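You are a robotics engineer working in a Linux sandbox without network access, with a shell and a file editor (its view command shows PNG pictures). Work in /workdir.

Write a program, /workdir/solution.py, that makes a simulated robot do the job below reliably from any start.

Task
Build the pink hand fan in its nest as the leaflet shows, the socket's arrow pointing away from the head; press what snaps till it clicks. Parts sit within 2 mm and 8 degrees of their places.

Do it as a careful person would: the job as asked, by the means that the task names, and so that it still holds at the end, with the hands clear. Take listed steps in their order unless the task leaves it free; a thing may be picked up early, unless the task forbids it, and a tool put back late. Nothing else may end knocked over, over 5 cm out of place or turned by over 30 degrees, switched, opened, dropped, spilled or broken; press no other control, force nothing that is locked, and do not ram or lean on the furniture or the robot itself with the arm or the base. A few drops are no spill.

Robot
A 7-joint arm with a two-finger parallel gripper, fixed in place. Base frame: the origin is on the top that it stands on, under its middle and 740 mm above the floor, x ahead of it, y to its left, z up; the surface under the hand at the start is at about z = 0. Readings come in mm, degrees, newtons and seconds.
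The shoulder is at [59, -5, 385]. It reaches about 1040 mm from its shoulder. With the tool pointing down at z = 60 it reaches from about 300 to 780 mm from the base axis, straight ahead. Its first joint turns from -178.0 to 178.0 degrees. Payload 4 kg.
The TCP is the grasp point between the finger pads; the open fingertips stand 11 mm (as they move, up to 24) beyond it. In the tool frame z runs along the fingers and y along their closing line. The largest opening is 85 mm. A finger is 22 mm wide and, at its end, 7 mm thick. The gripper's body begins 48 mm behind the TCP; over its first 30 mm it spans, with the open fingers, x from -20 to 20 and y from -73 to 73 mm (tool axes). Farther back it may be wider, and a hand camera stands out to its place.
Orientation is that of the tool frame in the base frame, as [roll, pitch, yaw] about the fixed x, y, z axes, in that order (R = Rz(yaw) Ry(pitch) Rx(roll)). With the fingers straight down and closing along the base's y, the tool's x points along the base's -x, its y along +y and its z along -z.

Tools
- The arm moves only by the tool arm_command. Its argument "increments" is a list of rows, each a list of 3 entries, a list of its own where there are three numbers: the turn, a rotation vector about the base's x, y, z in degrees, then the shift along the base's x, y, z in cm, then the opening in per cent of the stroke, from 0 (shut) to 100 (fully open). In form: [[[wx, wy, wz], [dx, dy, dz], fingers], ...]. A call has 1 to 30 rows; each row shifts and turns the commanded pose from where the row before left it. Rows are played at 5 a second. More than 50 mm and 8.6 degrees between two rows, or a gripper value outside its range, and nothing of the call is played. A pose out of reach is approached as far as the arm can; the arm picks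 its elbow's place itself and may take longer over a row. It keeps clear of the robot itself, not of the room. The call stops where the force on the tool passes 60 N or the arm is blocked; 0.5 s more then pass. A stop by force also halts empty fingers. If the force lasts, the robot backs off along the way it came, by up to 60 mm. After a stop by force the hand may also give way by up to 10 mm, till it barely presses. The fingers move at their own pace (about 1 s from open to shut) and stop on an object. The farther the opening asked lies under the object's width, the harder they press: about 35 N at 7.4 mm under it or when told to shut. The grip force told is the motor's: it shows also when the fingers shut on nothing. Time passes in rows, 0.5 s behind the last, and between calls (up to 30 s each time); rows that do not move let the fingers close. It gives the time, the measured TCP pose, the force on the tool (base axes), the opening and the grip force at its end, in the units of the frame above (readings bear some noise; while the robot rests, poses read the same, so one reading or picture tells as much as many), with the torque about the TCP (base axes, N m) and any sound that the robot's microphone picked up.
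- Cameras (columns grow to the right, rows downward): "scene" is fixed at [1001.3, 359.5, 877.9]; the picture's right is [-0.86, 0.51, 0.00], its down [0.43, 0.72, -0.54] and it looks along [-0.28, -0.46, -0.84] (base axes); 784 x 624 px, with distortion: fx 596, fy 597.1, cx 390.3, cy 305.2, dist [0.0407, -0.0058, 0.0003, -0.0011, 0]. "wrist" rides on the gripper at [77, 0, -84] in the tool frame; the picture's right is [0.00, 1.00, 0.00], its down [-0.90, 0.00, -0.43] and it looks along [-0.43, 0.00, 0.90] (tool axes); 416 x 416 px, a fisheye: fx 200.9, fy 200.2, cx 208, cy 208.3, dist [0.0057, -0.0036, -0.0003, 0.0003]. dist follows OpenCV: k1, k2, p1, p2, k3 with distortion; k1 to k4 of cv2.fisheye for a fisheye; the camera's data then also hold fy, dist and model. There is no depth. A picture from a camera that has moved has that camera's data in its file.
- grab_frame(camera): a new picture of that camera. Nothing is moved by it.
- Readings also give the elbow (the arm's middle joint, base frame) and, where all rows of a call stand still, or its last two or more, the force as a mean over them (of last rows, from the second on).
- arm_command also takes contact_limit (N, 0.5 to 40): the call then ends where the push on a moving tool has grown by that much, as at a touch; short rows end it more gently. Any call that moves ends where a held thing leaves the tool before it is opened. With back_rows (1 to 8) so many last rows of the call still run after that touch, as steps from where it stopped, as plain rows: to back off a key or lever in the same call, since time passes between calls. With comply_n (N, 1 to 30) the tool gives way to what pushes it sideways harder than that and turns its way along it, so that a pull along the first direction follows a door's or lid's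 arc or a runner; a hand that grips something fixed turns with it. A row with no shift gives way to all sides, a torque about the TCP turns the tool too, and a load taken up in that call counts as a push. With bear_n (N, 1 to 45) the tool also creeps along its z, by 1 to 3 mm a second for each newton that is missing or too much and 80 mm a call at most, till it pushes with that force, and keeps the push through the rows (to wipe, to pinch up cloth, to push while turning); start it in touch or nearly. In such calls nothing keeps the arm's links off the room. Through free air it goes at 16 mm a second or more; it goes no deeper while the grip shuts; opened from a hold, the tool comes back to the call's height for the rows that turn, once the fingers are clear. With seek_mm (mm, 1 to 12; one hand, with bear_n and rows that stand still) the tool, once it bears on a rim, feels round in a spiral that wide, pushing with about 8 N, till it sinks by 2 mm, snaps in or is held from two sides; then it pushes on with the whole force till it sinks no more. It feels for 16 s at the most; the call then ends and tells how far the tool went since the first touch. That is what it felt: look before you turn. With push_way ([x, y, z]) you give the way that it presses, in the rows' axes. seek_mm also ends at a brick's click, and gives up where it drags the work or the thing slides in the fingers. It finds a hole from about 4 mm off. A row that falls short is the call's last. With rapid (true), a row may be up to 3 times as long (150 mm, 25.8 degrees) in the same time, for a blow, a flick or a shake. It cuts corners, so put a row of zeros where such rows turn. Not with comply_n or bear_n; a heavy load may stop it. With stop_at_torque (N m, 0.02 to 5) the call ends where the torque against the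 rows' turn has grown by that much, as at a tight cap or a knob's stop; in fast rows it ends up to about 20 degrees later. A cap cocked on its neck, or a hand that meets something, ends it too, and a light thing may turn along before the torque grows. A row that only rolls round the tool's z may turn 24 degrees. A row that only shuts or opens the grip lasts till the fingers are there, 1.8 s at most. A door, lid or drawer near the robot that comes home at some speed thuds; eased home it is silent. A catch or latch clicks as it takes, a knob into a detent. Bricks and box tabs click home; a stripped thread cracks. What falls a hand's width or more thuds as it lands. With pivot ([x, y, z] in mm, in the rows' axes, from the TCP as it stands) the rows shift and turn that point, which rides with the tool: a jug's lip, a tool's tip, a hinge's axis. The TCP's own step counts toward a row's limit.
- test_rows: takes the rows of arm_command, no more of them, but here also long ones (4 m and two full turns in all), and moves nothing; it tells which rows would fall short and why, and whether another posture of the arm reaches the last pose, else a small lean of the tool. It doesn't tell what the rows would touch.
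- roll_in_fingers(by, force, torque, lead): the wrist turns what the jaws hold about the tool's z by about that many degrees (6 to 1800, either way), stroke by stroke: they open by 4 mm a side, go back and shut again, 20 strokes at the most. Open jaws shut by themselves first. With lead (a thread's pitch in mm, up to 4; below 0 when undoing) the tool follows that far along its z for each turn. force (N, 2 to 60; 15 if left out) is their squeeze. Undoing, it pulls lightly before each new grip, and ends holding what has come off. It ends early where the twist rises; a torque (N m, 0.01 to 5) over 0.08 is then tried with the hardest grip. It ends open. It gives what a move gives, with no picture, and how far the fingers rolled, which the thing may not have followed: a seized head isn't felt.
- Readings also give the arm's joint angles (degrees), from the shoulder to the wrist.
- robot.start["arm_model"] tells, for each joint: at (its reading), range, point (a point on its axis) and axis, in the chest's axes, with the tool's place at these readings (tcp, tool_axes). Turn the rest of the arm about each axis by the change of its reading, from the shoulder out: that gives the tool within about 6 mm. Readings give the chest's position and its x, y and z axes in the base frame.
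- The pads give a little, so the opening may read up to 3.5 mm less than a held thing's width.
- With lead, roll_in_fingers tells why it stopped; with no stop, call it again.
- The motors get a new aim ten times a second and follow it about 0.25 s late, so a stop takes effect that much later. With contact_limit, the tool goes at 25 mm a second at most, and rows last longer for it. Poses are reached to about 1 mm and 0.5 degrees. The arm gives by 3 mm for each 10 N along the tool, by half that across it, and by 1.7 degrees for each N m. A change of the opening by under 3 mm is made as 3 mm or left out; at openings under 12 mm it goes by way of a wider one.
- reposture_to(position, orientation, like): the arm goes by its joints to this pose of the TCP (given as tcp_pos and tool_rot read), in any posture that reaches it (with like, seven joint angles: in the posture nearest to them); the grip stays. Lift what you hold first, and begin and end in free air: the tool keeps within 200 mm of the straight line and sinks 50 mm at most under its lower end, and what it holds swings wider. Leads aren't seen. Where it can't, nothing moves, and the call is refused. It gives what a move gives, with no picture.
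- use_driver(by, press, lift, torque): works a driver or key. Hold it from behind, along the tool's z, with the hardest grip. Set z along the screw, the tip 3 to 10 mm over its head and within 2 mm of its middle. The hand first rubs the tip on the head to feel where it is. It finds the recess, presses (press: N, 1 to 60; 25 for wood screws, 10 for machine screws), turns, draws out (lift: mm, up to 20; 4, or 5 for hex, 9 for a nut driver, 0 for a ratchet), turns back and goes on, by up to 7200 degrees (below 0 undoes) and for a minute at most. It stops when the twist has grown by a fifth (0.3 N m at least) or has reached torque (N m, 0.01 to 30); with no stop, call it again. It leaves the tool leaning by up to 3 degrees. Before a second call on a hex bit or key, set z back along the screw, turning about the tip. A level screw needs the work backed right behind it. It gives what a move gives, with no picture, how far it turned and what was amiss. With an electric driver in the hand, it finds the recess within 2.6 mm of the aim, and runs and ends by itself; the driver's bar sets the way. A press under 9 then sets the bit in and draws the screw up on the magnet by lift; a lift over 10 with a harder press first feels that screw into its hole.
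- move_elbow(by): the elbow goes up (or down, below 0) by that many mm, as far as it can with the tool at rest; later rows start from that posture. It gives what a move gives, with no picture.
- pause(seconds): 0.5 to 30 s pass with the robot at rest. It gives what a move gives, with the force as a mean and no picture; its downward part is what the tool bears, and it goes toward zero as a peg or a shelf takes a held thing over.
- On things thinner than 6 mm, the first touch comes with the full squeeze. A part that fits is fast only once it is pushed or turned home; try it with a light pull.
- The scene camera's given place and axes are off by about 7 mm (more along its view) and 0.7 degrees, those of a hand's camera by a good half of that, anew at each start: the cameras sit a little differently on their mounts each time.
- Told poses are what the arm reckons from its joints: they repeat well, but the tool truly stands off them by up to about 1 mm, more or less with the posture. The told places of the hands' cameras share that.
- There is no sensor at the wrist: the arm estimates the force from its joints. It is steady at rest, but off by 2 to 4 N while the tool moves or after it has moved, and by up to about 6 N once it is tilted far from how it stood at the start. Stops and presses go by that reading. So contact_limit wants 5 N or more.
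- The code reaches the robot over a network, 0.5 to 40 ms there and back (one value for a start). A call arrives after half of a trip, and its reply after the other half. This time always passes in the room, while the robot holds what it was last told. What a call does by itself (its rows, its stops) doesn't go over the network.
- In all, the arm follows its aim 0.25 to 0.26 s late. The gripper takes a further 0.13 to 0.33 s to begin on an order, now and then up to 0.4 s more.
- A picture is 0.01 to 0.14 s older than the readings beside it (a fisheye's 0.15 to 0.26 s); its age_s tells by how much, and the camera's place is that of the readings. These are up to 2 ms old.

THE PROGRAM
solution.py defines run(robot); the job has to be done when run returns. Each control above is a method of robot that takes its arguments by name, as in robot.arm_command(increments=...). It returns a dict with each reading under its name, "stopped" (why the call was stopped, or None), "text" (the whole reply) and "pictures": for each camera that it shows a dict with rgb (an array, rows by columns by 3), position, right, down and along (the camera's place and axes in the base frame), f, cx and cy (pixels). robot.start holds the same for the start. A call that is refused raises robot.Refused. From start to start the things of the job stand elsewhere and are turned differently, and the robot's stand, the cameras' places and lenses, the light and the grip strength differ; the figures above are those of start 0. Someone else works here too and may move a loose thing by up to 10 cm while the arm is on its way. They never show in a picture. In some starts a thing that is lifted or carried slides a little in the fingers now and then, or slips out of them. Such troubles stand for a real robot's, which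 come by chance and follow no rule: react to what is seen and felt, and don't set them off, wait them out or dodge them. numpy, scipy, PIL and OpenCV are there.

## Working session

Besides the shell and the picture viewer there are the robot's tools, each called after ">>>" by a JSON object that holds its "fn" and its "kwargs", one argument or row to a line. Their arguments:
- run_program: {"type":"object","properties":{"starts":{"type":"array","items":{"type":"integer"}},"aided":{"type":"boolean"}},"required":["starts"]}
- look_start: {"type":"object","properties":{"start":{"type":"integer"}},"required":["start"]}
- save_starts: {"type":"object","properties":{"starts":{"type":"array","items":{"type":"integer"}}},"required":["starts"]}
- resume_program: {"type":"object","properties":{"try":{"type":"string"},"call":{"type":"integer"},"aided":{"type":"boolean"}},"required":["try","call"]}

Start 0 reads:
time: 0.0
tcp_pos: [493.3, -228.7, 343.7]
tool_rot: [-180.0, 0.0, 179.9]
ft_force: [0.0, 0.0, 0.0]
moment: [0.0, 0.0, 0.0]
finger_gap: 85.1
grasp_force: 0.2
joint angles: [-10.3, 28.6, 28.2, 83.0, -13.8, 71.8, -140.2]
elbow: [260.0, -43.2, 753.2]
chest position: [-0.1, -0.2, 384.7]
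chest axes: [[1.0, 0.0, 0.0], [0.0, 1.0, 0.0], [0.0, 0.0, 1.0]]
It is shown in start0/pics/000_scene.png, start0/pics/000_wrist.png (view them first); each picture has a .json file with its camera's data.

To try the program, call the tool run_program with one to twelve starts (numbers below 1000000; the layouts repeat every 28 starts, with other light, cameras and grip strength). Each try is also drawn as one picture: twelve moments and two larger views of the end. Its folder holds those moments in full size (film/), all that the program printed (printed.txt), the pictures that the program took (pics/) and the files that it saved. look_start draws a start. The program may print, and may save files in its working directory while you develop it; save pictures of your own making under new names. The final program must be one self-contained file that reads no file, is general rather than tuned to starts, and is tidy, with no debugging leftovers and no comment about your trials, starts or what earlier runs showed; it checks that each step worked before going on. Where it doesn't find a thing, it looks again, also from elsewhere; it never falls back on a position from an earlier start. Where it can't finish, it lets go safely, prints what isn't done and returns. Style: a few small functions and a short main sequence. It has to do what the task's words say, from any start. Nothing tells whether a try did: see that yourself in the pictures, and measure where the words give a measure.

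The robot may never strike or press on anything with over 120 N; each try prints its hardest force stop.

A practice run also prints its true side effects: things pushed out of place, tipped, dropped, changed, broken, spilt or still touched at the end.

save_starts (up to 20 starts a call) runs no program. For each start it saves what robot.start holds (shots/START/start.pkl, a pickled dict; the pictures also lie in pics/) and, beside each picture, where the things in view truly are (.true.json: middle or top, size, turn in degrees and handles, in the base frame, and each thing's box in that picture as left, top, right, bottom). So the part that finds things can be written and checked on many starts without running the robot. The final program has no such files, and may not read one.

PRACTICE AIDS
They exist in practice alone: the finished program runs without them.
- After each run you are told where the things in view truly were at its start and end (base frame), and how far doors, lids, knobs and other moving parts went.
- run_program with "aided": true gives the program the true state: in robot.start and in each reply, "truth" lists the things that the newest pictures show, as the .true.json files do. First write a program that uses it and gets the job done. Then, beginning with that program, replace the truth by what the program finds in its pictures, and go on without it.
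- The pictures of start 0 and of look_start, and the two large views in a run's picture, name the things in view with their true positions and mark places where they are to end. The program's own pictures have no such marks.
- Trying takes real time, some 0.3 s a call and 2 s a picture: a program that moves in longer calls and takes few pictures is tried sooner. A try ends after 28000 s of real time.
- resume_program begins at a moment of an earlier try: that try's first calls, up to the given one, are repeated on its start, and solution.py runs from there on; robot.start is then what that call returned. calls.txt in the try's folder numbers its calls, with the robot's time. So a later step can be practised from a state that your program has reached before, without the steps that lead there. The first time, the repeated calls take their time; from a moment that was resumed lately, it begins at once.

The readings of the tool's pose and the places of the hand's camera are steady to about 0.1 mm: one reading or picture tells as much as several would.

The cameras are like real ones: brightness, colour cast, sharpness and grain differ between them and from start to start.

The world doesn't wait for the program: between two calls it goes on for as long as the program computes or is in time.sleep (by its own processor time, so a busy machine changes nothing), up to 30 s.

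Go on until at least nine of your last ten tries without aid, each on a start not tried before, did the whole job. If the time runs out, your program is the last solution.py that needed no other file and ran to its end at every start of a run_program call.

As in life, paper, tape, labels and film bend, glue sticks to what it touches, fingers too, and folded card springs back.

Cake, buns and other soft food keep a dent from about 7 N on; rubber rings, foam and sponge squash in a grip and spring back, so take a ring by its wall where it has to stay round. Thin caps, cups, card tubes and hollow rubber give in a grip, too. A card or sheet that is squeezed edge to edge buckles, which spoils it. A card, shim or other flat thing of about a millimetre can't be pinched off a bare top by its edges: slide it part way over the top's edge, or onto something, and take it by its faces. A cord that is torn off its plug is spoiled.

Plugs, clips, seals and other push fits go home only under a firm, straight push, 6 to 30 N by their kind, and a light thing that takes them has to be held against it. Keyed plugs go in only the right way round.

```bash
cd /workdir; ls -laR . | head -50; cat start0/pics/*.json; nproc; python3 -c "import cv2, numpy, scipy; print(cv2.__version__, numpy.__version__, scipy.__version__)"
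```

```text
.:
total 16
drwxr-xr-x  4 agent agent 4096 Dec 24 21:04 .
drwxr-xr-x 22 root  root  4096 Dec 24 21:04 ..
drwxr-xr-x  2 agent agent 4096 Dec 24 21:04 pics
drwxr-xr-x  3 agent agent 4096 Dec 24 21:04 start0

./pics:
total 8
drwxr-xr-x 2 agent agent 4096 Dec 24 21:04 .
drwxr-xr-x 4 agent agent 4096 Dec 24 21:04 ..

./start0:
total 12
drwxr-xr-x 3 agent agent 4096 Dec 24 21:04 .
drwxr-xr-x 4 agent agent 4096 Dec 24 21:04 ..
drwxr-xr-x 2 agent agent 4096 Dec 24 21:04 pics

./start0/pics:
total 836
drwxr-xr-x 2 agent agent   4096 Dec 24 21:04 .
drwxr-xr-x 3 agent agent   4096 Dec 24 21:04 ..
-rw-r--r-- 1 agent agent    273 Jan  1  1970 000_scene.json
-rw-r--r-- 1 agent agent 597520 Jan  1  1970 000_scene.png
-rw-r--r-- 1 agent agent    271 Jan  1  1970 000_wrist.json
-rw-r--r-- 1 agent agent 238713 Jan  1  1970 000_wrist.png
{"position": [1001.3, 359.5, 877.9], "right": [-0.8586, 0.5126, 0.0], "down": [0.431, 0.722, -0.5413], "along": [-0.2775, -0.4648, -0.8408], "f": 596.0, "cx": 390.3, "cy": 305.2, "fy": 597.1, "dist": [0.0407, -0.0058, 0.0003, -0.0011, 0], "model": "radial", "age_s": 0.034}{"position": [416.1, -228.1, 427.8], "right": [0.0029, 1.0, 0.0001], "down": [0.9028, -0.0027, 0.4302], "along": [0.4302, -0.0011, -0.9028], "f": 200.9, "cx": 208.0, "cy": 208.3, "fy": 200.2, "dist": [0.0057, -0.0036, -0.0003, 0.0003], "model": "fisheye", "age_s": 0.237}2
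4.12.0 2.3.5 1.16.1
```

View /workdir/start0/pics/000_scene.png

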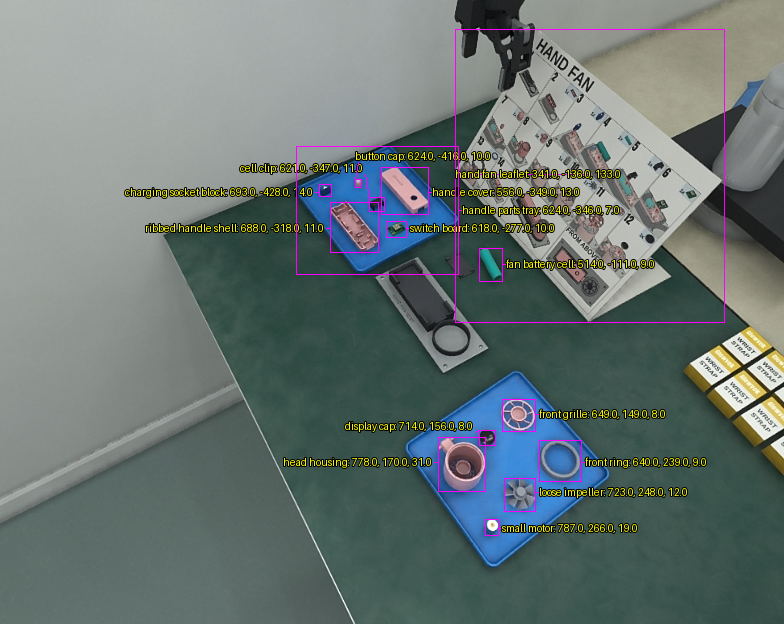

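View /workdir/start0/pics/000_wrist.png

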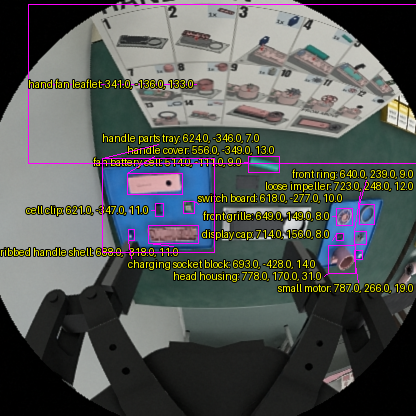

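>>> {"fn": "save_starts", "kwargs": {
  "starts": [0,1,2,3,4,5,6,7,8,9,10,11,12,13,14,15,16,17,18,19]
}}

```text
shots/0: start.pkl, pics/000_scene.true.json, pics/000_wrist.true.json
shots/1: start.pkl, pics/000_scene.true.json, pics/000_wrist.true.json
shots/2: start.pkl, pics/000_scene.true.json, pics/000_wrist.true.json
shots/3: start.pkl, pics/000_scene.true.json, pics/000_wrist.true.json
shots/4: start.pkl, pics/000_scene.true.json, pics/000_wrist.true.json
shots/5: start.pkl, pics/000_scene.true.json, pics/000_wrist.true.json
shots/6: start.pkl, pics/000_scene.true.json, pics/000_wrist.true.json
shots/7: start.pkl, pics/000_scene.true.json, pics/000_wrist.true.json
shots/8: start.pkl, pics/000_scene.true.json, pics/000_wrist.true.json
shots/9: start.pkl, pics/000_scene.true.json, pics/000_wrist.true.json
shots/10: start.pkl, pics/000_scene.true.json, pics/000_wrist.true.json
shots/11: start.pkl, pics/000_scene.true.json, pics/000_wrist.true.json
shots/12: start.pkl, pics/000_scene.true.json, pics/000_wrist.true.json
shots/13: start.pkl, pics/000_scene.true.json, pics/000_wrist.true.json
shots/14: start.pkl, pics/000_scene.true.json, pics/000_wrist.true.json
shots/15: start.pkl, pics/000_scene.true.json, pics/000_wrist.true.json
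shots/16: start.pkl, pics/000_scene.true.json, pics/000_wrist.true.json
shots/17: start.pkl, pics/000_scene.true.json, pics/000_wrist.true.json
shots/18: start.pkl, pics/000_scene.true.json, pics/000_wrist.true.json
shots/19: start.pkl, pics/000_scene.true.json, pics/000_wrist.true.json
```

>>> {"fn": "look_start", "kwargs": {
  "start": 1
}}

```text
time: 0.0
tcp_pos: [494.5, -227.2, 346.2]
tool_rot: [-180.0, 0.1, -179.9]
ft_force: [0.0, 0.0, 0.0]
moment: [0.0, 0.0, 0.0]
finger_gap: 85.1
grasp_force: 0.1
joint angles: [-11.7, 28.2, 25.6, 82.6, -12.4, 71.9, -141.5]
elbow: [255.8, -46.9, 754.2]
chest position: [0.1, 0.1, 384.9]
chest axes: [[1.0, 0.0004, 0.0], [-0.0004, 1.0, 0.0], [0.0, 0.0, 1.0]]
pictures: runs/002_start1/pics/000_scene.png, runs/002_start1/pics/000_wrist.png
```

```bash
cd /workdir; ls -R shots/0 runs; cat shots/0/pics/000_scene.true.json; echo; cat shots/0/pics/000_wrist.true.json; python3 -c "
import pickle
s=pickle.load(open('shots/0/start.pkl','rb'))
for k,v in s.items():
    if k=='pictures':
        for c,p in v.items(): print(c,{a:(b if a!='rgb' else b.shape) for a,b in p.items()})
    else: print(k,v)
"
```

```text
runs:
002_start1

runs/002_start1:
pics

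runs/002_start1/pics:
000_scene.json
000_scene.png
000_wrist.json
000_wrist.png

shots/0:
pics
start.pkl

shots/0/pics:
000_scene.json
000_scene.png
000_scene.true.json
000_wrist.json
000_wrist.png
000_wrist.true.json
{"time_s": 0.0, "things": [{"name": "ribbed handle shell", "centre": [688.0, -318.0, 11.0], "size": [120.0, 40.0, 13.0], "yaw": 93.0, "tilt": 0, "foot_top_z": [4.0, 17.0], "box": [330, 202, 378, 252]}, {"name": "charging socket block", "centre": [693.0, -428.0, 14.0], "size": [8.0, 20.0, 19.0], "yaw": 93.0, "tilt": 0, "foot_top_z": [4.0, 23.0], "box": [319, 184, 331, 196]}, {"name": "fan battery cell", "centre": [514.0, -111.0, 9.0], "size": [65.0, 18.0, 18.0], "yaw": 78.0, "tilt": 11, "foot_top_z": [-2.0, 20.0], "box": [479, 248, 502, 281]}, {"name": "switch board", "centre": [618.0, -277.0, 10.0], "size": [23.0, 31.0, 11.0], "yaw": 93.0, "tilt": 0, "foot_top_z": [4.0, 15.0], "box": [386, 221, 406, 237]}, {"name": "head housing", "centre": [778.0, 170.0, 31.0], "size": [75.0, 55.0, 54.0], "yaw": 94.0, "tilt": 0, "foot_top_z": [4.0, 58.0], "box": [438, 437, 485, 491]}, {"name": "small motor", "centre": [787.0, 266.0, 19.0], "size": [16.0, 16.0, 29.0], "yaw": 94.0, "tilt": 0, "foot_top_z": [4.0, 33.0], "box": [485, 519, 498, 535]}, {"name": "front grille", "centre": [649.0, 149.0, 8.0], "size": [51.0, 50.0, 8.0], "yaw": 94.0, "tilt": 0, "foot_top_z": [4.0, 12.0], "box": [502, 399, 535, 431]}, {"name": "cell clip", "centre": [621.0, -347.0, 11.0], "size": [14.0, 24.0, 15.0], "yaw": 93.0, "tilt": 0, "foot_top_z": [4.0, 19.0], "box": [369, 197, 384, 211]}, {"name": "button cap", "centre": [624.0, -416.0, 10.0], "size": [12.0, 12.0, 11.0], "yaw": 93.0, "tilt": 0, "foot_top_z": [4.0, 15.0], "box": [355, 179, 361, 187]}, {"name": "loose impeller", "centre": [723.0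, 248.0, 12.0], "size": [44.0, 45.0, 17.0], "yaw": 94.0, "tilt": 0, "foot_top_z": [4.0, 21.0], "box": [504, 478, 535, 511]}, {"name": "display cap", "centre": [714.0, 156.0, 8.0], "size": [24.0, 23.0, 8.0], "yaw": 94.0, "tilt": 0, "foot_top_z": [4.0, 12.0], "box": [479, 430, 495, 445]}, {"name": "front ring", "centre": [640.0, 239.0, 9.0], "size": [60.0, 60.0, 10.0], "yaw": 94.0, "tilt": 0, "foot_top_z": [4.0, 15.0], "box": [539, 440, 581, 481]}, {"name": "handle cover", "centre": [556.0, -349.0, 13.0], "size": [120.0, 40.0, 18.0], "yaw": 93.0, "tilt": 0, "foot_top_z": [4.0, 22.0], "box": [381, 167, 428, 214]}, {"name": "hand fan leaflet", "centre": [341.0, -136.0, 133.0], "size": [420.0, 193.0, 265.0], "yaw": 89.0, "tilt": 0, "foot_top_z": [0.0, 265.0], "box": [455, 29, 724, 322]}, {"name": "handle parts tray", "centre": [624.0, -346.0, 7.0], "size": [250.0, 230.0, 14.0], "yaw": 93.0, "tilt": 0, "foot_top_z": [0.0, 14.0], "box": [296, 146, 458, 274]}]}
{"time_s": 0.0, "things": [{"name": "ribbed handle shell", "centre": [688.0, -318.0, 11.0], "size": [120.0, 40.0, 13.0], "yaw": 93.0, "tilt": 0, "foot_top_z": [4.0, 17.0], "box": [148, 225, 198, 243]}, {"name": "charging socket block", "centre": [693.0, -428.0, 14.0], "size": [8.0, 20.0, 19.0], "yaw": 93.0, "tilt": 0, "foot_top_z": [4.0, 23.0], "box": [128, 229, 134, 240]}, {"name": "fan battery cell", "centre": [514.0, -111.0, 9.0], "size": [65.0, 18.0, 18.0], "yaw": 78.0, "tilt": 11, "foot_top_z": [-2.0, 20.0], "box": [248, 156, 279, 172]}, {"name": "switch board", "centre": [618.0, -277.0, 10.0], "size": [23.0, 31.0, 11.0], "yaw": 93.0, "tilt": 0, "foot_top_z": [4.0, 15.0], "box": [183, 201, 194, 213]}, {"name": "head housing", "centre": [778.0, 170.0, 31.0], "size": [75.0, 55.0, 54.0], "yaw": 94.0, "tilt": 0, "foot_top_z":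 [4.0, 58.0], "box": [328, 245, 355, 273]}, {"name": "small motor", "centre": [787.0, 266.0, 19.0], "size": [16.0, 16.0, 29.0], "yaw": 94.0, "tilt": 0, "foot_top_z": [4.0, 33.0], "box": [354, 250, 362, 259]}, {"name": "front grille", "centre": [649.0, 149.0, 8.0], "size": [51.0, 50.0, 8.0], "yaw": 94.0, "tilt": 0, "foot_top_z": [4.0, 12.0], "box": [336, 208, 352, 225]}, {"name": "cell clip", "centre": [621.0, -347.0, 11.0], "size": [14.0, 24.0, 15.0], "yaw": 93.0, "tilt": 0, "foot_top_z": [4.0, 19.0], "box": [155, 203, 163, 216]}, {"name": "button cap", "centre": [624.0, -416.0, 10.0], "size": [12.0, 12.0, 11.0], "yaw": 93.0, "tilt": 0, "foot_top_z": [4.0, 15.0]}, {"name": "loose impeller", "centre": [723.0, 248.0, 12.0], "size": [44.0, 45.0, 17.0], "yaw": 94.0, "tilt": 0, "foot_top_z": [4.0, 21.0], "box": [354, 231, 366, 244]}, {"name": "display cap", "centre": [714.0, 156.0, 8.0], "size": [24.0, 23.0, 8.0], "yaw": 94.0, "tilt": 0, "foot_top_z": [4.0, 12.0], "box": [336, 233, 343, 240]}, {"name": "front ring", "centre": [640.0, 239.0, 9.0], "size": [60.0, 60.0, 10.0], "yaw": 94.0, "tilt": 0, "foot_top_z": [4.0, 15.0], "box": [359, 204, 374, 224]}, {"name": "handle cover", "centre": [556.0, -349.0, 13.0], "size": [120.0, 40.0, 18.0], "yaw": 93.0, "tilt": 0, "foot_top_z": [4.0, 22.0], "box": [127, 173, 182, 194]}, {"name": "hand fan leaflet", "centre": [341.0, -136.0, 133.0], "size": [420.0, 193.0, 265.0], "yaw": 89.0, "tilt": 0, "foot_top_z": [0.0, 265.0], "box": [28, 4, 433, 163]}, {"name": "handle parts tray", "centre": [624.0, -346.0, 7.0], "size": [250.0, 230.0, 14.0], "yaw": 93.0, "tilt": 0, "foot_top_z": [0.0, 14.0], "box": [102, 158, 214, 252]}]}stopped None
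text time: 0.0
tcp_pos: [493.3, -228.7, 343.7]
tool_rot: [-180.0, 0.0, 179.9]
ft_force: [0.0, 0.0, 0.0]
moment: [0.0, 0.0, 0.0]
finger_gap: 85.1
grasp_force: 0.2
joint angles: [-10.3, 28.6, 28.2, 83.0, -13.8, 71.8, -140.2]
elbow: [260.0, -43.2, 753.2]
chest position: [-0.1, -0.2, 384.7]
chest axes: [[1.0, 0.0, 0.0], [0.0, 1.0, 0.0], [0.0, 0.0, 1.0]]
time 0.0
tcp_pos [493.3, -228.7, 343.7]
tool_rot [-180.0, 0.0, 179.9]
ft_force [0.0, 0.0, 0.0]
moment [0.0, 0.0, 0.0]
finger_gap 85.1
grasp_force 0.2
joint angles [-10.3, 28.6, 28.2, 83.0, -13.8, 71.8, -140.2]
elbow [260.0, -43.2, 753.2]
chest position [-0.1, -0.2, 384.7]
chest axes [[1.0, 0.0, 0.0], [0.0, 1.0, 0.0], [0.0, 0.0, 1.0]]
scene {'position': array([1001.3,  359.5,  877.9]), 'right': array([-0.8586,  0.5126,  0.    ]), 'down': array([ 0.431 ,  0.722 , -0.5413]), 'along': array([-0.2775, -0.4648, -0.8408]), 'f': 596.0, 'cx': 390.3, 'cy': 305.2, 'fy': 597.1, 'dist': array([ 0.0407, -0.0058,  0.0003, -0.0011,  0.    ]), 'model': 'radial', 'age_s': 0.034, 'rgb': (624, 784, 3)}
wrist {'position': array([ 416.1, -228.1,  427.8]), 'right': array([2.9e-03, 1.0e+00, 1.0e-04]), 'down': array([ 0.9028, -0.0027,  0.4302]), 'along': array([ 0.4302, -0.0011, -0.9028]), 'f': 200.9, 'cx': 208.0, 'cy': 208.3, 'fy': 200.2, 'dist': array([ 0.0057, -0.0036, -0.0003,  0.0003]), 'model': 'fisheye', 'age_s': 0.237, 'rgb': (416, 416, 3)}
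arm_model {'at': [-10.32, 28.64, 28.19, 82.96, -13.82, 71.82, -140.19], 'range': [[-175.0, 175.0], [-126.0, 126.0], [-175.0, 175.0], [2.0, 145.0], [-175.0, 175.0], [-117.0, 117.0], [-175.0, 175.0]], 'point': [[60.0, 0.0, -128.3], [59.0, -5.3, 0.0], [157.1, -29.6, 184.7], [259.9, -42.6, 367.9], [415.5, -164.6, 301.5], [492.8, -229.0, 268.5], [493.1, -228.8, 101.0]], 'axis': [[0.0, 0.0, 1.0], [0.1791, 0.9838, 0.0], [-0.4715, 0.0858, -0.8777], [0.5658, 0.7929, -0.2264], [-0.7292, 0.6093, 0.3116], [0.6413, 0.7673, 0.0006], [-0.0007, -0.0002, 1.0]], 'slides': [False, False, False, False, False, False, False], 'tcp': [493.2, -228.8, -41.0], 'tool_axes': [[-1.0, 0.0014, -0.0007], [0.0014, 1.0, 0.0002], [0.0007, 0.0002, -1.0]]}
```

View /workdir/runs/002_start1/pics/000_scene.png

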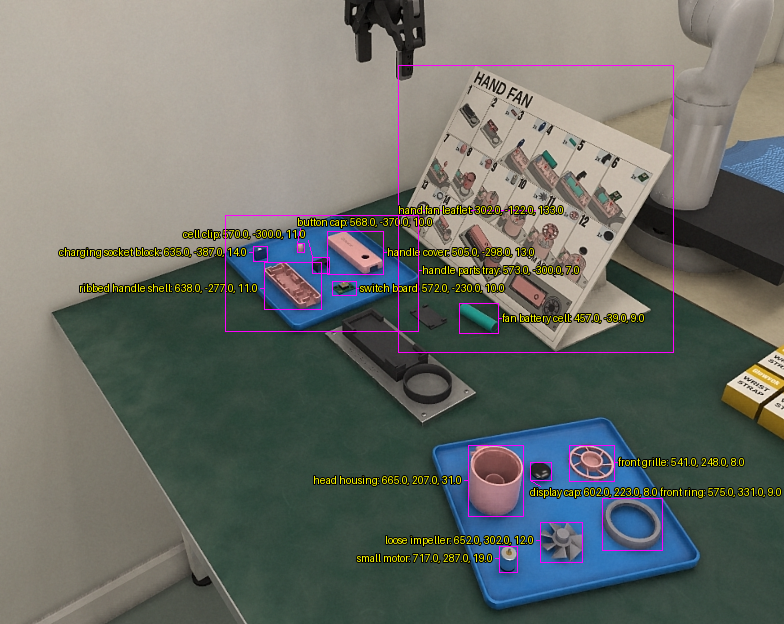

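```bash
cd /workdir; mkdir -p v; python3 -c "
import cv2, numpy as np
ims=[cv2.imread(f'shots/{i}/pics/000_scene.png') for i in range(20)]
print([i.shape for i in ims])
for k in range(5):
    a=ims[4*k:4*k+4]
    cv2.imwrite(f'v/m{k}.png',np.vstack([np.hstack(a[:2]),np.hstack(a[2:])]))
"
python3 -c "
import json,pickle
for i in range(20):
    t=json.load(open(f'shots/{i}/pics/000_scene.true.json'))['things']
    s=pickle.load(open(f'shots/{i}/start.pkl','rb'))
    print(i, s['tcp_pos'], s['pictures']['scene']['position'], s['pictures']['wrist']['f'])
    print('   ', '; '.join(f\"{x['name'].split()[-1]} {int(x['centre'][0])},{int(x['centre'][1])} y{int(x['yaw'])}\" for x in t))
"
```

```text
[(624, 784, 3), (624, 784, 3), (624, 784, 3), (624, 784, 3), (624, 784, 3), (624, 784, 3), (624, 784, 3), (624, 784, 3), (624, 784, 3), (624, 784, 3), (624, 784, 3), (624, 784, 3), (624, 784, 3), (624, 784, 3), (624, 784, 3), (624, 784, 3), (624, 784, 3), (624, 784, 3), (624, 784, 3), (624, 784, 3)]
0 [493.3, -228.7, 343.7] [1001.3  359.5  877.9] 200.9
    shell 688,-318 y93; block 693,-428 y93; cell 514,-111 y78; board 618,-277 y93; housing 778,170 y94; motor 787,266 y94; grille 649,149 y94; clip 621,-347 y93; cap 624,-416 y93; impeller 723,248 y94; cap 714,156 y94; ring 640,239 y94; cover 556,-349 y93; leaflet 341,-136 y89; tray 624,-346 y93
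1 [494.5, -227.2, 346.2] [1090.3  578.9  653.5] 200.9
    shell 638,-277 y88; block 635,-387 y88; cell 457,-39 y95; board 572,-230 y88; housing 665,207 y66; motor 717,287 y66; grille 541,248 y66; clip 570,-300 y88; cap 568,-370 y88; impeller 652,302 y66; cap 602,223 y66; ring 575,331 y66; cover 505,-298 y88; leaflet 302,-122 y84; tray 573,-300 y88
2 [537.0, -31.9, 354.9] [1065.3  404.6  820.2] 200.9
    shell 700,-273 y89; block 697,-383 y89; cell 459,-76 y76; board 633,-226 y89; housing 695,241 y102; motor 691,336 y102; grille 570,202 y102; clip 631,-296 y89; cap 630,-366 y89; impeller 630,311 y102; cap 634,217 y102; ring 549,290 y102; cover 566,-294 y89; leaflet 304,-78 y85
3 [476.9, 218.8, 338.8] [973.3 519.5 755.7] 200.9
    shell 733,-323 y86; block 725,-433 y86; cell 569,-42 y110; board 669,-274 y86; housing 713,171 y116; motor 685,263 y116; grille 602,103 y116; clip 664,-343 y86; cap 659,-413 y86; impeller 632,223 y116; cap 659,133 y116; ring 560,183 y116; cover 599,-339 y86; strap 384,246 y90; strap 386,297 y89; strap 386,349 y88
4 [538.3, -77.5, 276.3] [ 580.3    9.6 1017.1] 200.9
    shell 703,-137 y-173; block 812,-123 y-173; cell 463,-392 y160; board 667,-210 y-173; housing 228,-192 y-156; motor 135,-216 y-156; grille 291,-306 y-156; clip 736,-201 y-173; cap 806,-193 y-173; impeller 173,-271 y-156; cap 263,-247 y-156; ring 210,-345 y-156; cover 744,-266 y-173; tray 736,-199 y-173
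5 [534.8, 278.0, 258.9] [978.9 594.6 664.6] 200.9
    shell 683,-316 y89; block 682,-426 y89; cell 505,-94 y87; board 615,-271 y89; housing 672,157 y89; motor 688,252 y89; grille 541,147 y89; clip 614,-341 y89; cap 614,-411 y89; impeller 623,240 y89; cap 606,148 y89; ring 540,237 y89; cover 549,-340 y89; tray 607,191 y89; strap 336,297 y89; strap 334,246 y90
6 [329.7, -320.7, 254.6] [946.3 519.1 870.1] 200.9
    shell 680,-223 y90; block 680,-333 y90; cell 562,-43 y90; board 612,-178 y90; housing 724,277 y112; motor 703,370 y112; grille 608,217 y112; clip 612,-248 y90; cap 612,-318 y90; impeller 647,334 y112; cap 667,243 y112; ring 572,300 y112; cover 547,-248 y90; leaflet 344,-73 y87; tray 615,-248 y90
7 [469.3, -274.3, 345.6] [936.2 679.9 709.3] 200.9
    shell 684,-225 y87; block 678,-335 y87; cell 530,88 y58; board 618,-177 y87; housing 651,249 y85; motor 675,342 y85; grille 520,249 y85; clip 615,-247 y87; cap 611,-316 y87; impeller 609,335 y85; cap 585,244 y85; ring 526,338 y85; cover 550,-243 y87; leaflet 355,-91 y96; tray 618,-247 y87
8 [522.8, -147.6, 307.4] [1122.2  398.9  739.6] 200.9
    shell 682,-317 y89; block 680,-427 y89; cell 533,-40 y78; board 614,-271 y89; housing 747,159 y96; motor 752,255 y96; grille 619,133 y96; clip 613,-341 y89; cap 612,-411 y89; impeller 689,235 y96; cap 683,142 y96; ring 607,222 y96; cover 548,-340 y89; leaflet 375,-55 y88; tray 616,-341 y89
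9 [132.3, 405.8, 338.9] [274.7 882.5 885.4] 200.9
    shell 653,274 y136; block 732,198 y136; cell 334,320 y122; board 573,256 y136; housing 405,642 y122; motor 368,730 y122; grille 302,562 y122; clip 624,208 y136; cap 674,160 y136; impeller 319,684 y122; cap 356,598 y122; ring 251,636 y122; cover 579,161 y136; leaflet 213,193 y132; strap -8,410 y135; strap -43,447 y134
10 [541.8, 43.6, 326.9] [1104.9  486.   721.6] 200.9
    shell 633,-228 y89; block 630,-338 y89; cell 465,-28 y83; board 566,-182 y89; housing 684,220 y76; motor 721,308 y76; grille 555,239 y76; clip 564,-252 y89; cap 563,-322 y89; impeller 655,311 y76; cap 618,225 y76; ring 574,327 y76; cover 499,-250 y89; leaflet 304,24 y84; tray 629,267 y76; tray 567,-252 y89
11 [368.1, -366.4, 254.6] [1086.2  634.1  607. ] 200.9
    shell 718,-268 y90; block 719,-378 y90; cell 559,22 y114; board 650,-224 y90; housing 765,208 y112; motor 743,302 y112; grille 649,148 y112; clip 651,-294 y90; cap 651,-364 y90; impeller 687,265 y112; cap 708,174 y112; ring 612,230 y112; cover 586,-294 y90; tray 654,-294 y90; leaflet 407,41 y88
12 [537.6, 71.1, 339.4] [1101.5  446.6  817.9] 200.9
    shell 738,-272 y83; block 726,-381 y83; cell 564,-44 y73; board 676,-220 y83; housing 771,242 y99; motor 770,338 y99; grille 645,208 y99; clip 668,-289 y83; cap 660,-359 y83; impeller 708,314 y99; cap 708,221 y99; ring 627,297 y99; cover 603,-282 y83; leaflet 414,-61 y86; tray 701,263 y99; strap 384,296 y90
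13 [346.3, -316.2, 297.2] [1278.4  641.2 1106.5] 200.9
    shell 704,-220 y92; block 708,-330 y92; cell 562,-43 y90; board 635,-177 y92; housing 706,249 y72; motor 749,334 y72; grille 578,278 y72; clip 637,-247 y92; cap 640,-317 y92; impeller 683,342 y72; cap 640,259 y72; ring 603,364 y72; cover 572,-250 y92; leaflet 383,15 y89; tray 640,-247 y92
14 [425.7, 88.3, 289.0] [1181.6  466.1  657.6] 200.9
    shell 732,-326 y90; block 731,-436 y90; cell 612,-139 y90; board 664,-280 y90; housing 763,157 y76; motor 801,245 y76; grille 634,177 y76; clip 664,-350 y90; cap 663,-420 y90; impeller 735,249 y76; cap 698,163 y76; ring 654,265 y76; cover 599,-350 y90; strap 384,246 y90; strap 313,246 y90; leaflet 398,-176 y85
15 [489.5, 275.8, 310.9] [1172.9  449.9  716.2] 200.9
    shell 708,-319 y86; block 701,-428 y86; cell 520,-33 y77; board 644,-269 y86; housing 772,187 y108; motor 756,281 y108; grille 653,134 y108; clip 639,-339 y86; cap 634,-409 y86; impeller 699,249 y108; cap 714,156 y108; ring 621,218 y108; cover 574,-334 y86; strap 336,297 y89; strap 334,246 y90; strap 336,349 y88
16 [458.9, 109.5, 282.5] [1029.5  520.9  799.6] 200.9
    shell 680,-223 y90; block 680,-333 y90; cell 585,76 y94; board 612,-178 y90; housing 775,234 y94; motor 784,329 y94; grille 646,213 y94; clip 612,-248 y90; cap 612,-318 y90; impeller 720,312 y94; cap 711,219 y94; ring 637,303 y94; cover 547,-248 y90; leaflet 371,60 y93; strap 334,346 y90; tray 708,262 y94
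17 [524.5, 133.0, 340.7] [1268.1  415.  1090.5] 200.9
    shell 722,-367 y88; block 718,-477 y88; cell 578,-142 y69; board 656,-319 y88; housing 762,102 y98; motor 763,198 y98; grille 635,71 y98; clip 653,-389 y88; cap 650,-459 y88; impeller 700,176 y98; cap 699,82 y98; ring 619,159 y98; cover 588,-386 y88; strap 384,196 y90; leaflet 386,-88 y87; strap 386,247 y89
18 [543.4, -182.4, 250.6] [1132.8  473.3  672.3] 200.9
    shell 699,-370 y92; block 703,-480 y92; cell 568,-101 y102; board 630,-327 y92; housing 703,95 y60; motor 763,170 y60; grille 584,149 y60; clip 632,-397 y92; cap 634,-467 y92; impeller 700,191 y60; cap 642,118 y60; ring 626,228 y60; cover 567,-399 y92; leaflet 363,-93 y95; tray 635,-397 y92; tray 663,156 y60
19 [466.5, 278.1, 284.3] [938.2 509.1 820.1] 200.9
    shell 702,-218 y89; block 699,-328 y89; cell 547,69 y100; board 635,-171 y89; housing 720,276 y118; motor 689,366 y118; grille 612,203 y118; clip 633,-241 y89; cap 631,-311 y89; impeller 638,324 y118; cap 668,236 y118; ring 567,282 y118; cover 568,-240 y89; strap 334,346 y90; strap 336,397 y89; tray 648,274 y118
```

View /workdir/v/m0.png

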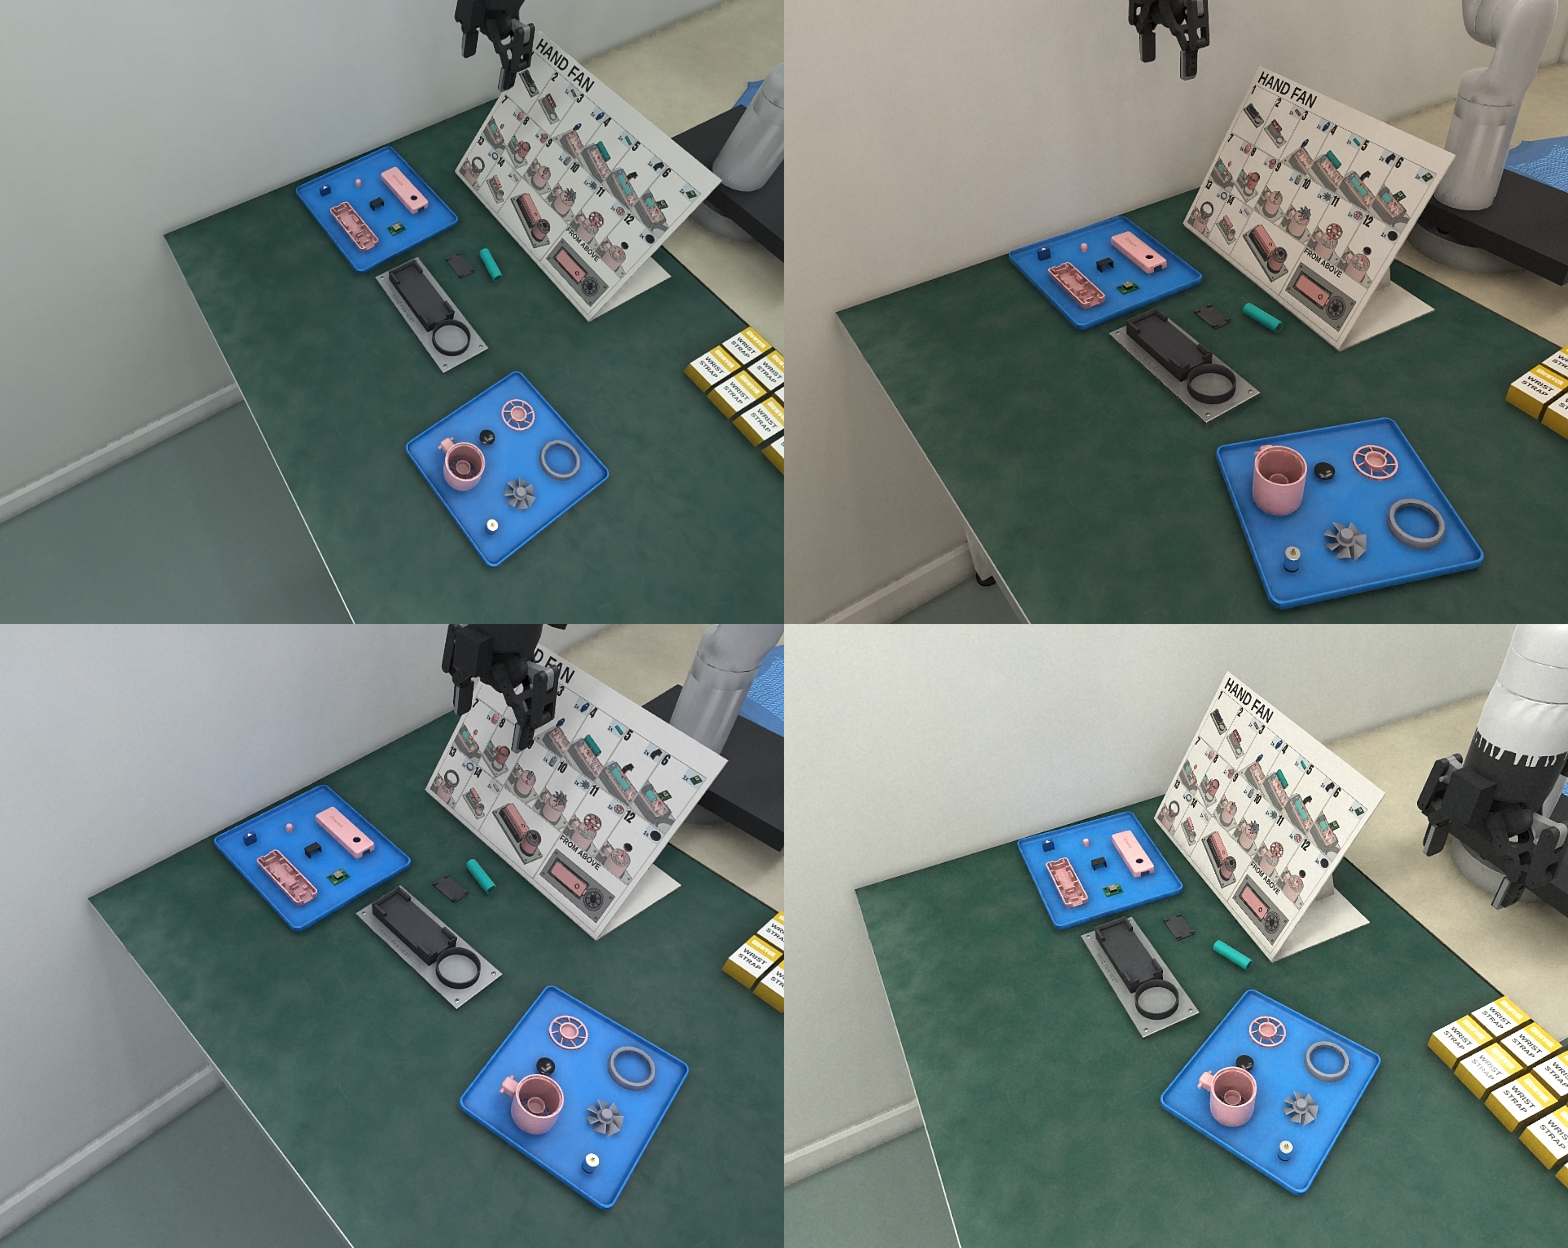

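>>> {"fn": "save_starts", "kwargs": {
  "starts": [20,21,22,23,24,25,26,27,28,29,32,37]
}}

```text
shots/20: start.pkl, pics/000_scene.true.json, pics/000_wrist.true.json
shots/21: start.pkl, pics/000_scene.true.json, pics/000_wrist.true.json
shots/22: start.pkl, pics/000_scene.true.json, pics/000_wrist.true.json
shots/23: start.pkl, pics/000_scene.true.json, pics/000_wrist.true.json
shots/24: start.pkl, pics/000_scene.true.json, pics/000_wrist.true.json
shots/25: start.pkl, pics/000_scene.true.json, pics/000_wrist.true.json
shots/26: start.pkl, pics/000_scene.true.json, pics/000_wrist.true.json
shots/27: start.pkl, pics/000_scene.true.json, pics/000_wrist.true.json
shots/28: start.pkl, pics/000_scene.true.json, pics/000_wrist.true.json
shots/29: start.pkl, pics/000_scene.true.json, pics/000_wrist.true.json
shots/32: start.pkl, pics/000_scene.true.json, pics/000_wrist.true.json
shots/37: start.pkl, pics/000_scene.true.json, pics/000_wrist.true.json
```

```bash
cd /workdir; python3 -c "
import cv2, numpy as np
ims=[cv2.resize(cv2.imread(f'shots/{i}/pics/000_scene.png'),None,fx=.5,fy=.5,interpolation=cv2.INTER_AREA) for i in range(4,28)]
cv2.imwrite('v/m1.png',np.vstack([np.hstack(ims[4*k:4*k+4]) for k in range(6)]))
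"
python3 -c "
import json,pickle
for i in list(range(20,30))+[32,37]:
    t=json.load(open(f'shots/{i}/pics/000_scene.true.json'))['things']
    s=pickle.load(open(f'shots/{i}/start.pkl','rb'))
    print(i, s['tcp_pos'], s['tool_rot'], s['pictures']['scene']['position'], s['pictures']['wrist']['f'])
    print('   ', '; '.join(f\"{x['name'].split()[-1]} {int(x['centre'][0])},{int(x['centre'][1])},{int(x['centre'][2])} y{int(x['yaw'])}\" for x in t if x['name'].split()[-1] in ('shell','cell','housing','leaflet','nest')))
"
```

```text
20 [337.5, 312.3, 270.7] [-179.9, 0.0, -180.0] [1197.9  941.3  856.3] 200.9
    shell 701,-218,11 y87; cell 541,41,9 y94; housing 757,236,31 y63
21 [485.6, -214.2, 349.5] [-180.0, 0.0, -180.0] [1050.5  326.2  875.6] 200.9
    shell 683,-271,11 y91; cell 560,-12,9 y72; housing 676,192,31 y99; leaflet 368,-164,133 y85
22 [542.6, 38.1, 286.6] [179.9, 0.2, 180.0] [1041.3  520.3  708.5] 200.9
    shell 628,-324,11 y85; cell 517,-23,9 y79; housing 663,156,31 y63; leaflet 288,-92,133 y93
23 [418.0, 347.4, 292.2] [180.0, 0.1, -179.9] [1125.1  436.8  834.2] 200.9
    shell 685,-216,11 y87; cell 522,30,9 y93; housing 761,255,31 y83
24 [543.1, -12.2, 344.5] [180.0, 0.0, -180.0] [745.9 763.5 605.8] 200.9
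    shell 679,-269,11 y89; cell 467,-100,9 y89; housing 712,227,31 y90; leaflet 303,-99,133 y98
25 [519.0, -161.2, 279.5] [-180.0, 0.0, 180.0] [1032.   221.3  903.9] 200.9
    shell 676,-368,11 y87; cell 512,-193,12 y90; housing 628,111,31 y85; leaflet 308,-206,133 y83
26 [515.4, -172.4, 280.4] [-180.0, 0.0, -179.9] [1077.   427.4  709.3] 200.9
    shell 680,-323,11 y90; cell 516,-154,9 y99; housing 758,152,31 y100; leaflet 358,-151,133 y83
27 [475.2, -264.3, 333.2] [-179.9, 0.0, 180.0] [1091.6  440.9  707.9] 200.9
    shell 615,-319,11 y88; cell 512,-143,12 y90; housing 711,205,31 y113; leaflet 315,-32,133 y90
28 [345.6, -419.1, 308.1] [180.0, 0.0, -180.0] [983.2 516.9 808.5] 200.9
    shell 688,-318,11 y93; cell 514,-111,9 y78; housing 778,170,31 y94; leaflet 341,-136,133 y89
29 [387.7, 189.2, 322.1] [179.9, -0.3, 179.8] [943.5 497.1 832.3] 200.9
    shell 638,-277,11 y88; cell 457,-39,9 y95; housing 665,206,31 y66
32 [460.9, -288.3, 356.4] [180.0, 0.1, 180.0] [ 447.3   64.4 1010.9] 200.9
    shell 703,-137,11 y-173; cell 463,-392,9 y160; housing 228,-192,31 y-156; leaflet 451,-531,133 y179
37 [527.6, 132.1, 286.5] [179.9, 0.0, -180.0] [ 360.4 1063.8  759.6] 200.9
    shell 653,274,11 y136; cell 334,320,9 y122; housing 405,642,31 y122; leaflet 213,193,133 y132
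```

View /workdir/v/m1.png

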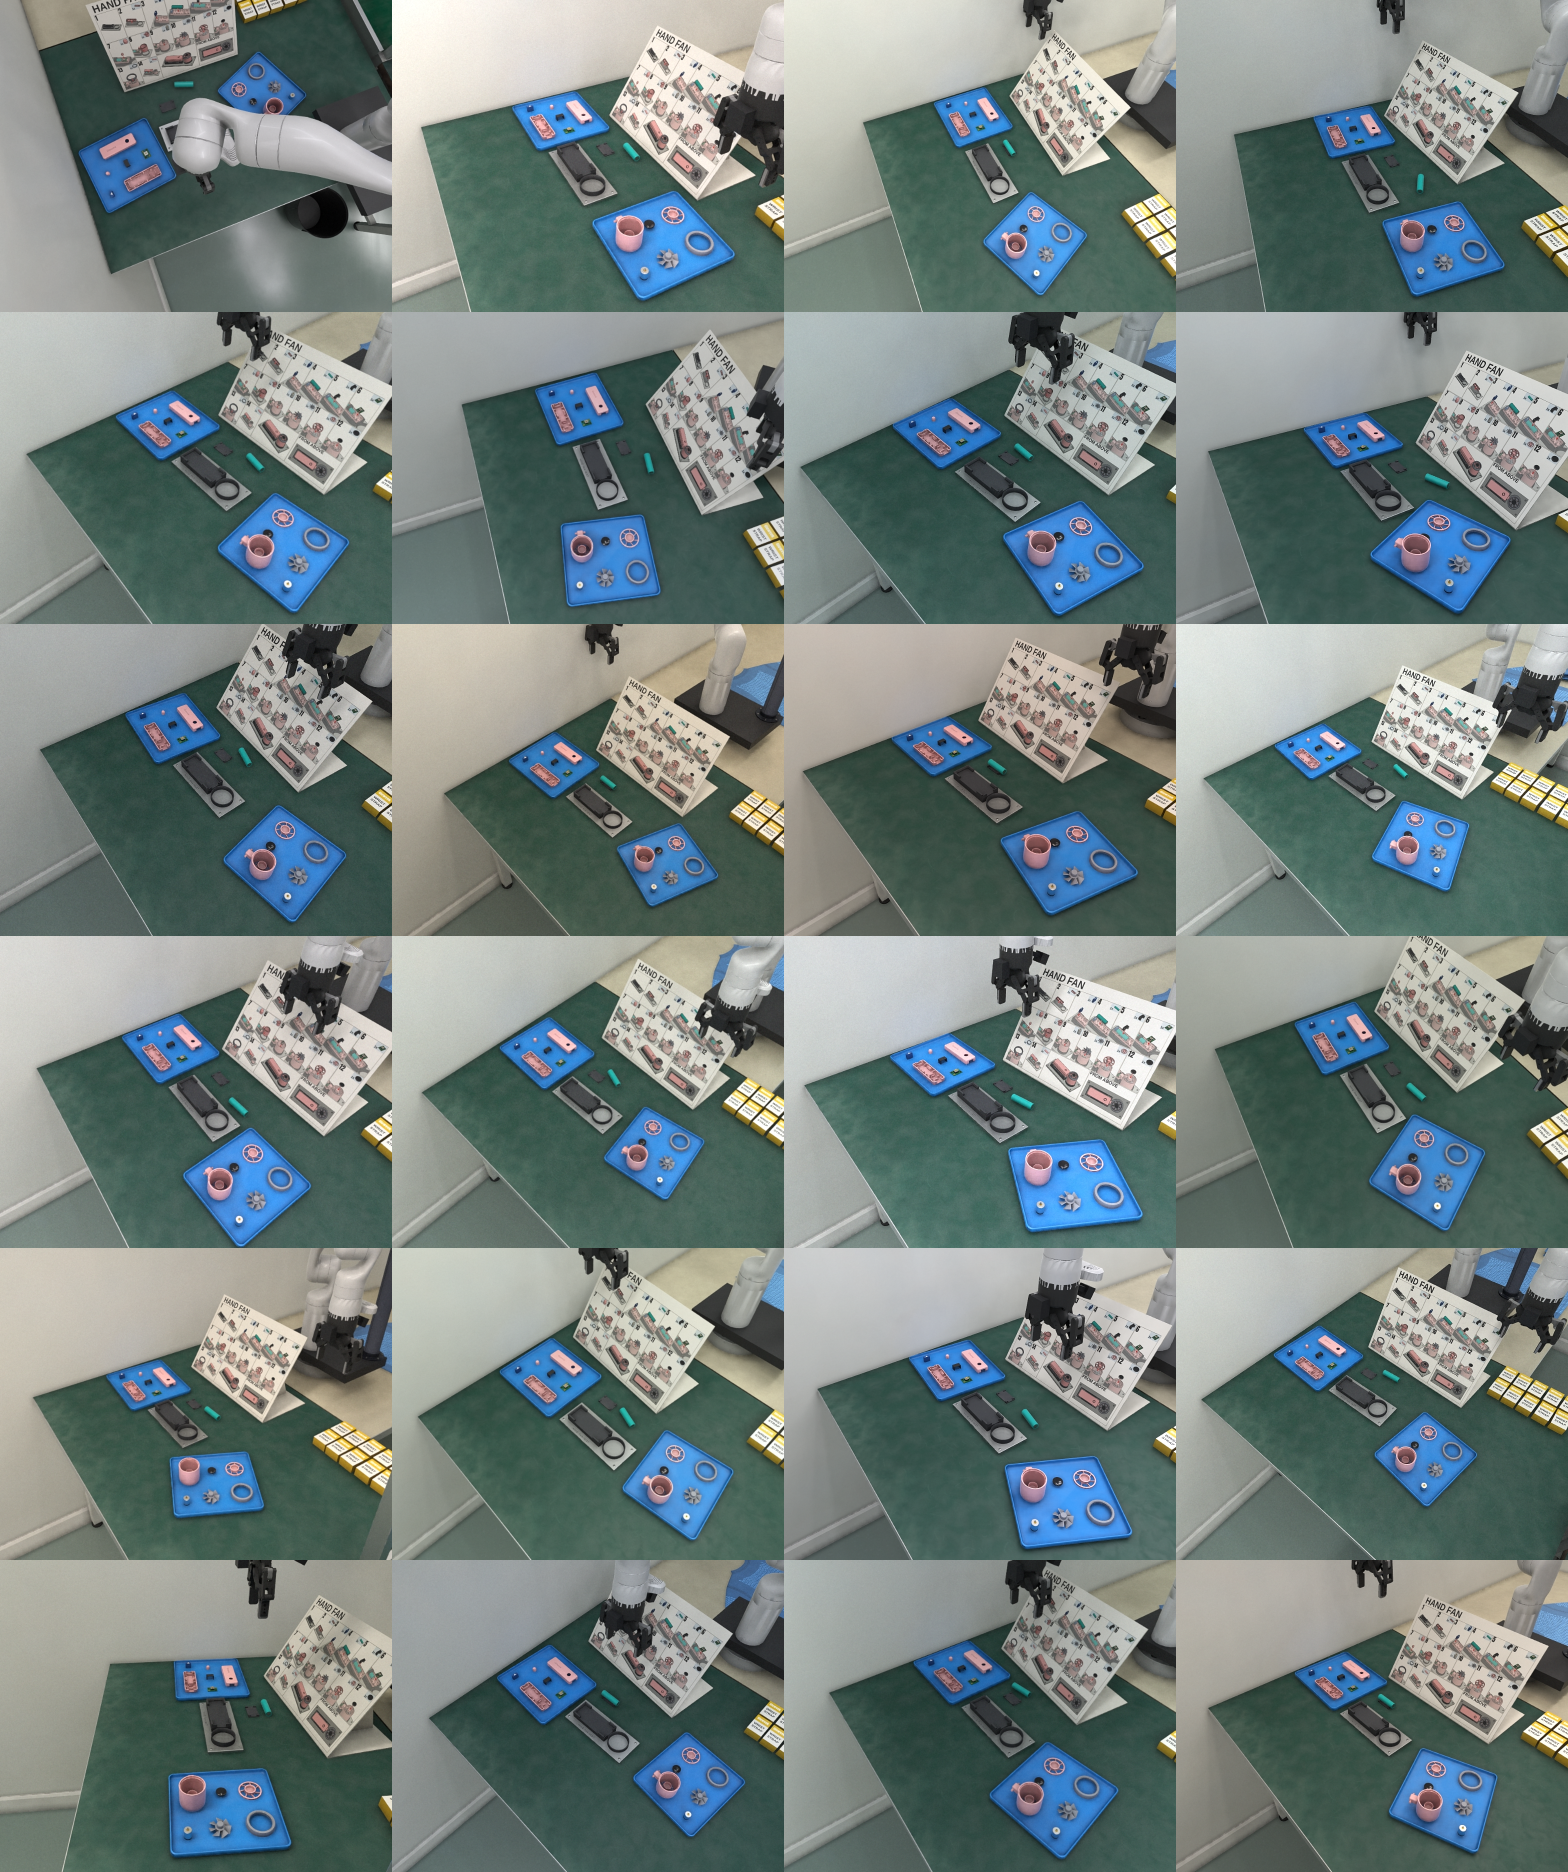

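```bash
cd /workdir; mkdir -p dev; cat > dev/base.py <<'EOF'
import time, pickle
import numpy as np, cv2
from scipy.spatial.transform import Rotation as Rot

def rot_of(r): return Rot.from_euler('xyz', r['tool_rot'], degrees=True)
def down(yaw, tilt=0.0):
    """tool pointing down, tool x (camera side) toward azimuth yaw; tilt>0 leans the fingers away from the camera side"""
    return Rot.from_euler('z', yaw, degrees=True) * Rot.from_euler('y', tilt, degrees=True) * Rot.from_euler('x', 180, degrees=True)

class Arm:
    def __init__(s, robot):
        s.r = robot; s.last = robot.start; s.grip = 100.0; s.n = 0
    @property
    def p(s): return np.array(s.last['tcp_pos'], float)
    @property
    def R(s): return rot_of(s.last)
    def cmd(s, rows, **k):
        s.last = s.r.arm_command(increments=rows, **k); return s.last
    def go(s, p=None, R=None, grip=None, step=40., astep=8., turn=None, hold=0, **k):
        p = s.p if p is None else np.array(p, float)
        w = np.zeros(3) if R is None else (R * s.R.inv()).as_rotvec(degrees=True)
        if turn is not None: w = np.array([0, 0, turn], float)
        if grip is not None: s.grip = grip
        d = p - s.p
        n = max(1, int(np.ceil(np.linalg.norm(d) / step)), int(np.ceil(np.linalg.norm(w) / astep)))
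        rows = [[list(w / n), list(d / n / 10), s.grip]] * n + [[[0, 0, 0], [0, 0, 0], s.grip]] * hold
        for i in range(0, len(rows), 30):
            s.cmd(rows[i:i + 30], **k)
            if s.last['stopped']: break
        return s.last
    def show(s, tag=''):
        l = s.last
        print(tag, 't', l['time'], l['tcp_pos'], l['tool_rot'], 'F', l['ft_force'], 'gap', l['finger_gap'], l['grasp_force'], 'stop', l['stopped'], 'j', l['joint angles'])
    def snap(s, name, cam='wrist'):
        r = s.r.grab_frame(camera=cam); pic = dict(r['pictures'][cam])
        pic['tcp'] = s.p; pic['rot'] = s.last['tool_rot']; pic['gap'] = s.last['finger_gap']
        if 'truth' in r: pic['truth'] = r['truth']
        pickle.dump(pic, open(f'{name}.pkl', 'wb'))
        return pic
EOF
cat > dev/e1.py <<'EOF'
def run(robot):
    a = Arm(robot)
    t=time.time()
    r = a.go([600,-136,350]); print(time.time()-t); print(r['text']); print({k:(v if k!='pictures' else list(v)) for k,v in r.items() if k not in('text','truth')})
    a.show()
    a.go(turn=90); a.show()
    a.go(turn=90); a.show()
    # leaflet
    yaw=-1.0
    n=np.array([np.cos(np.radians(yaw)),np.sin(np.radians(yaw)),0]); u=np.array([-n[1],n[0],0]); z=np.array([0,0,1.])
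    foot=np.array([341,-136,0])+96*n
    up=-0.45*n+0.89*z; N=0.89*n+0.45*z
    R=down(yaw,38)
    def view(uu,vv,dist,name):
        c=foot+uu*u+vv*up+dist*N
        p=c-R.apply([77,0,-84])
        a.go(p,R,hold=2); a.show(name); a.snap(name)
    a.go(grip=100)
    view(0,170,260,'L_all')
    for j,vv in enumerate((225,140,60)):
        for i,uu in enumerate((-140,0,140) if j%2==0 else (140,0,-140)):
            view(uu,vv,150,f'L_{j}_{uu}')
EOF
cat dev/base.py dev/e1.py > solution.py
```

```text
(no output)
```

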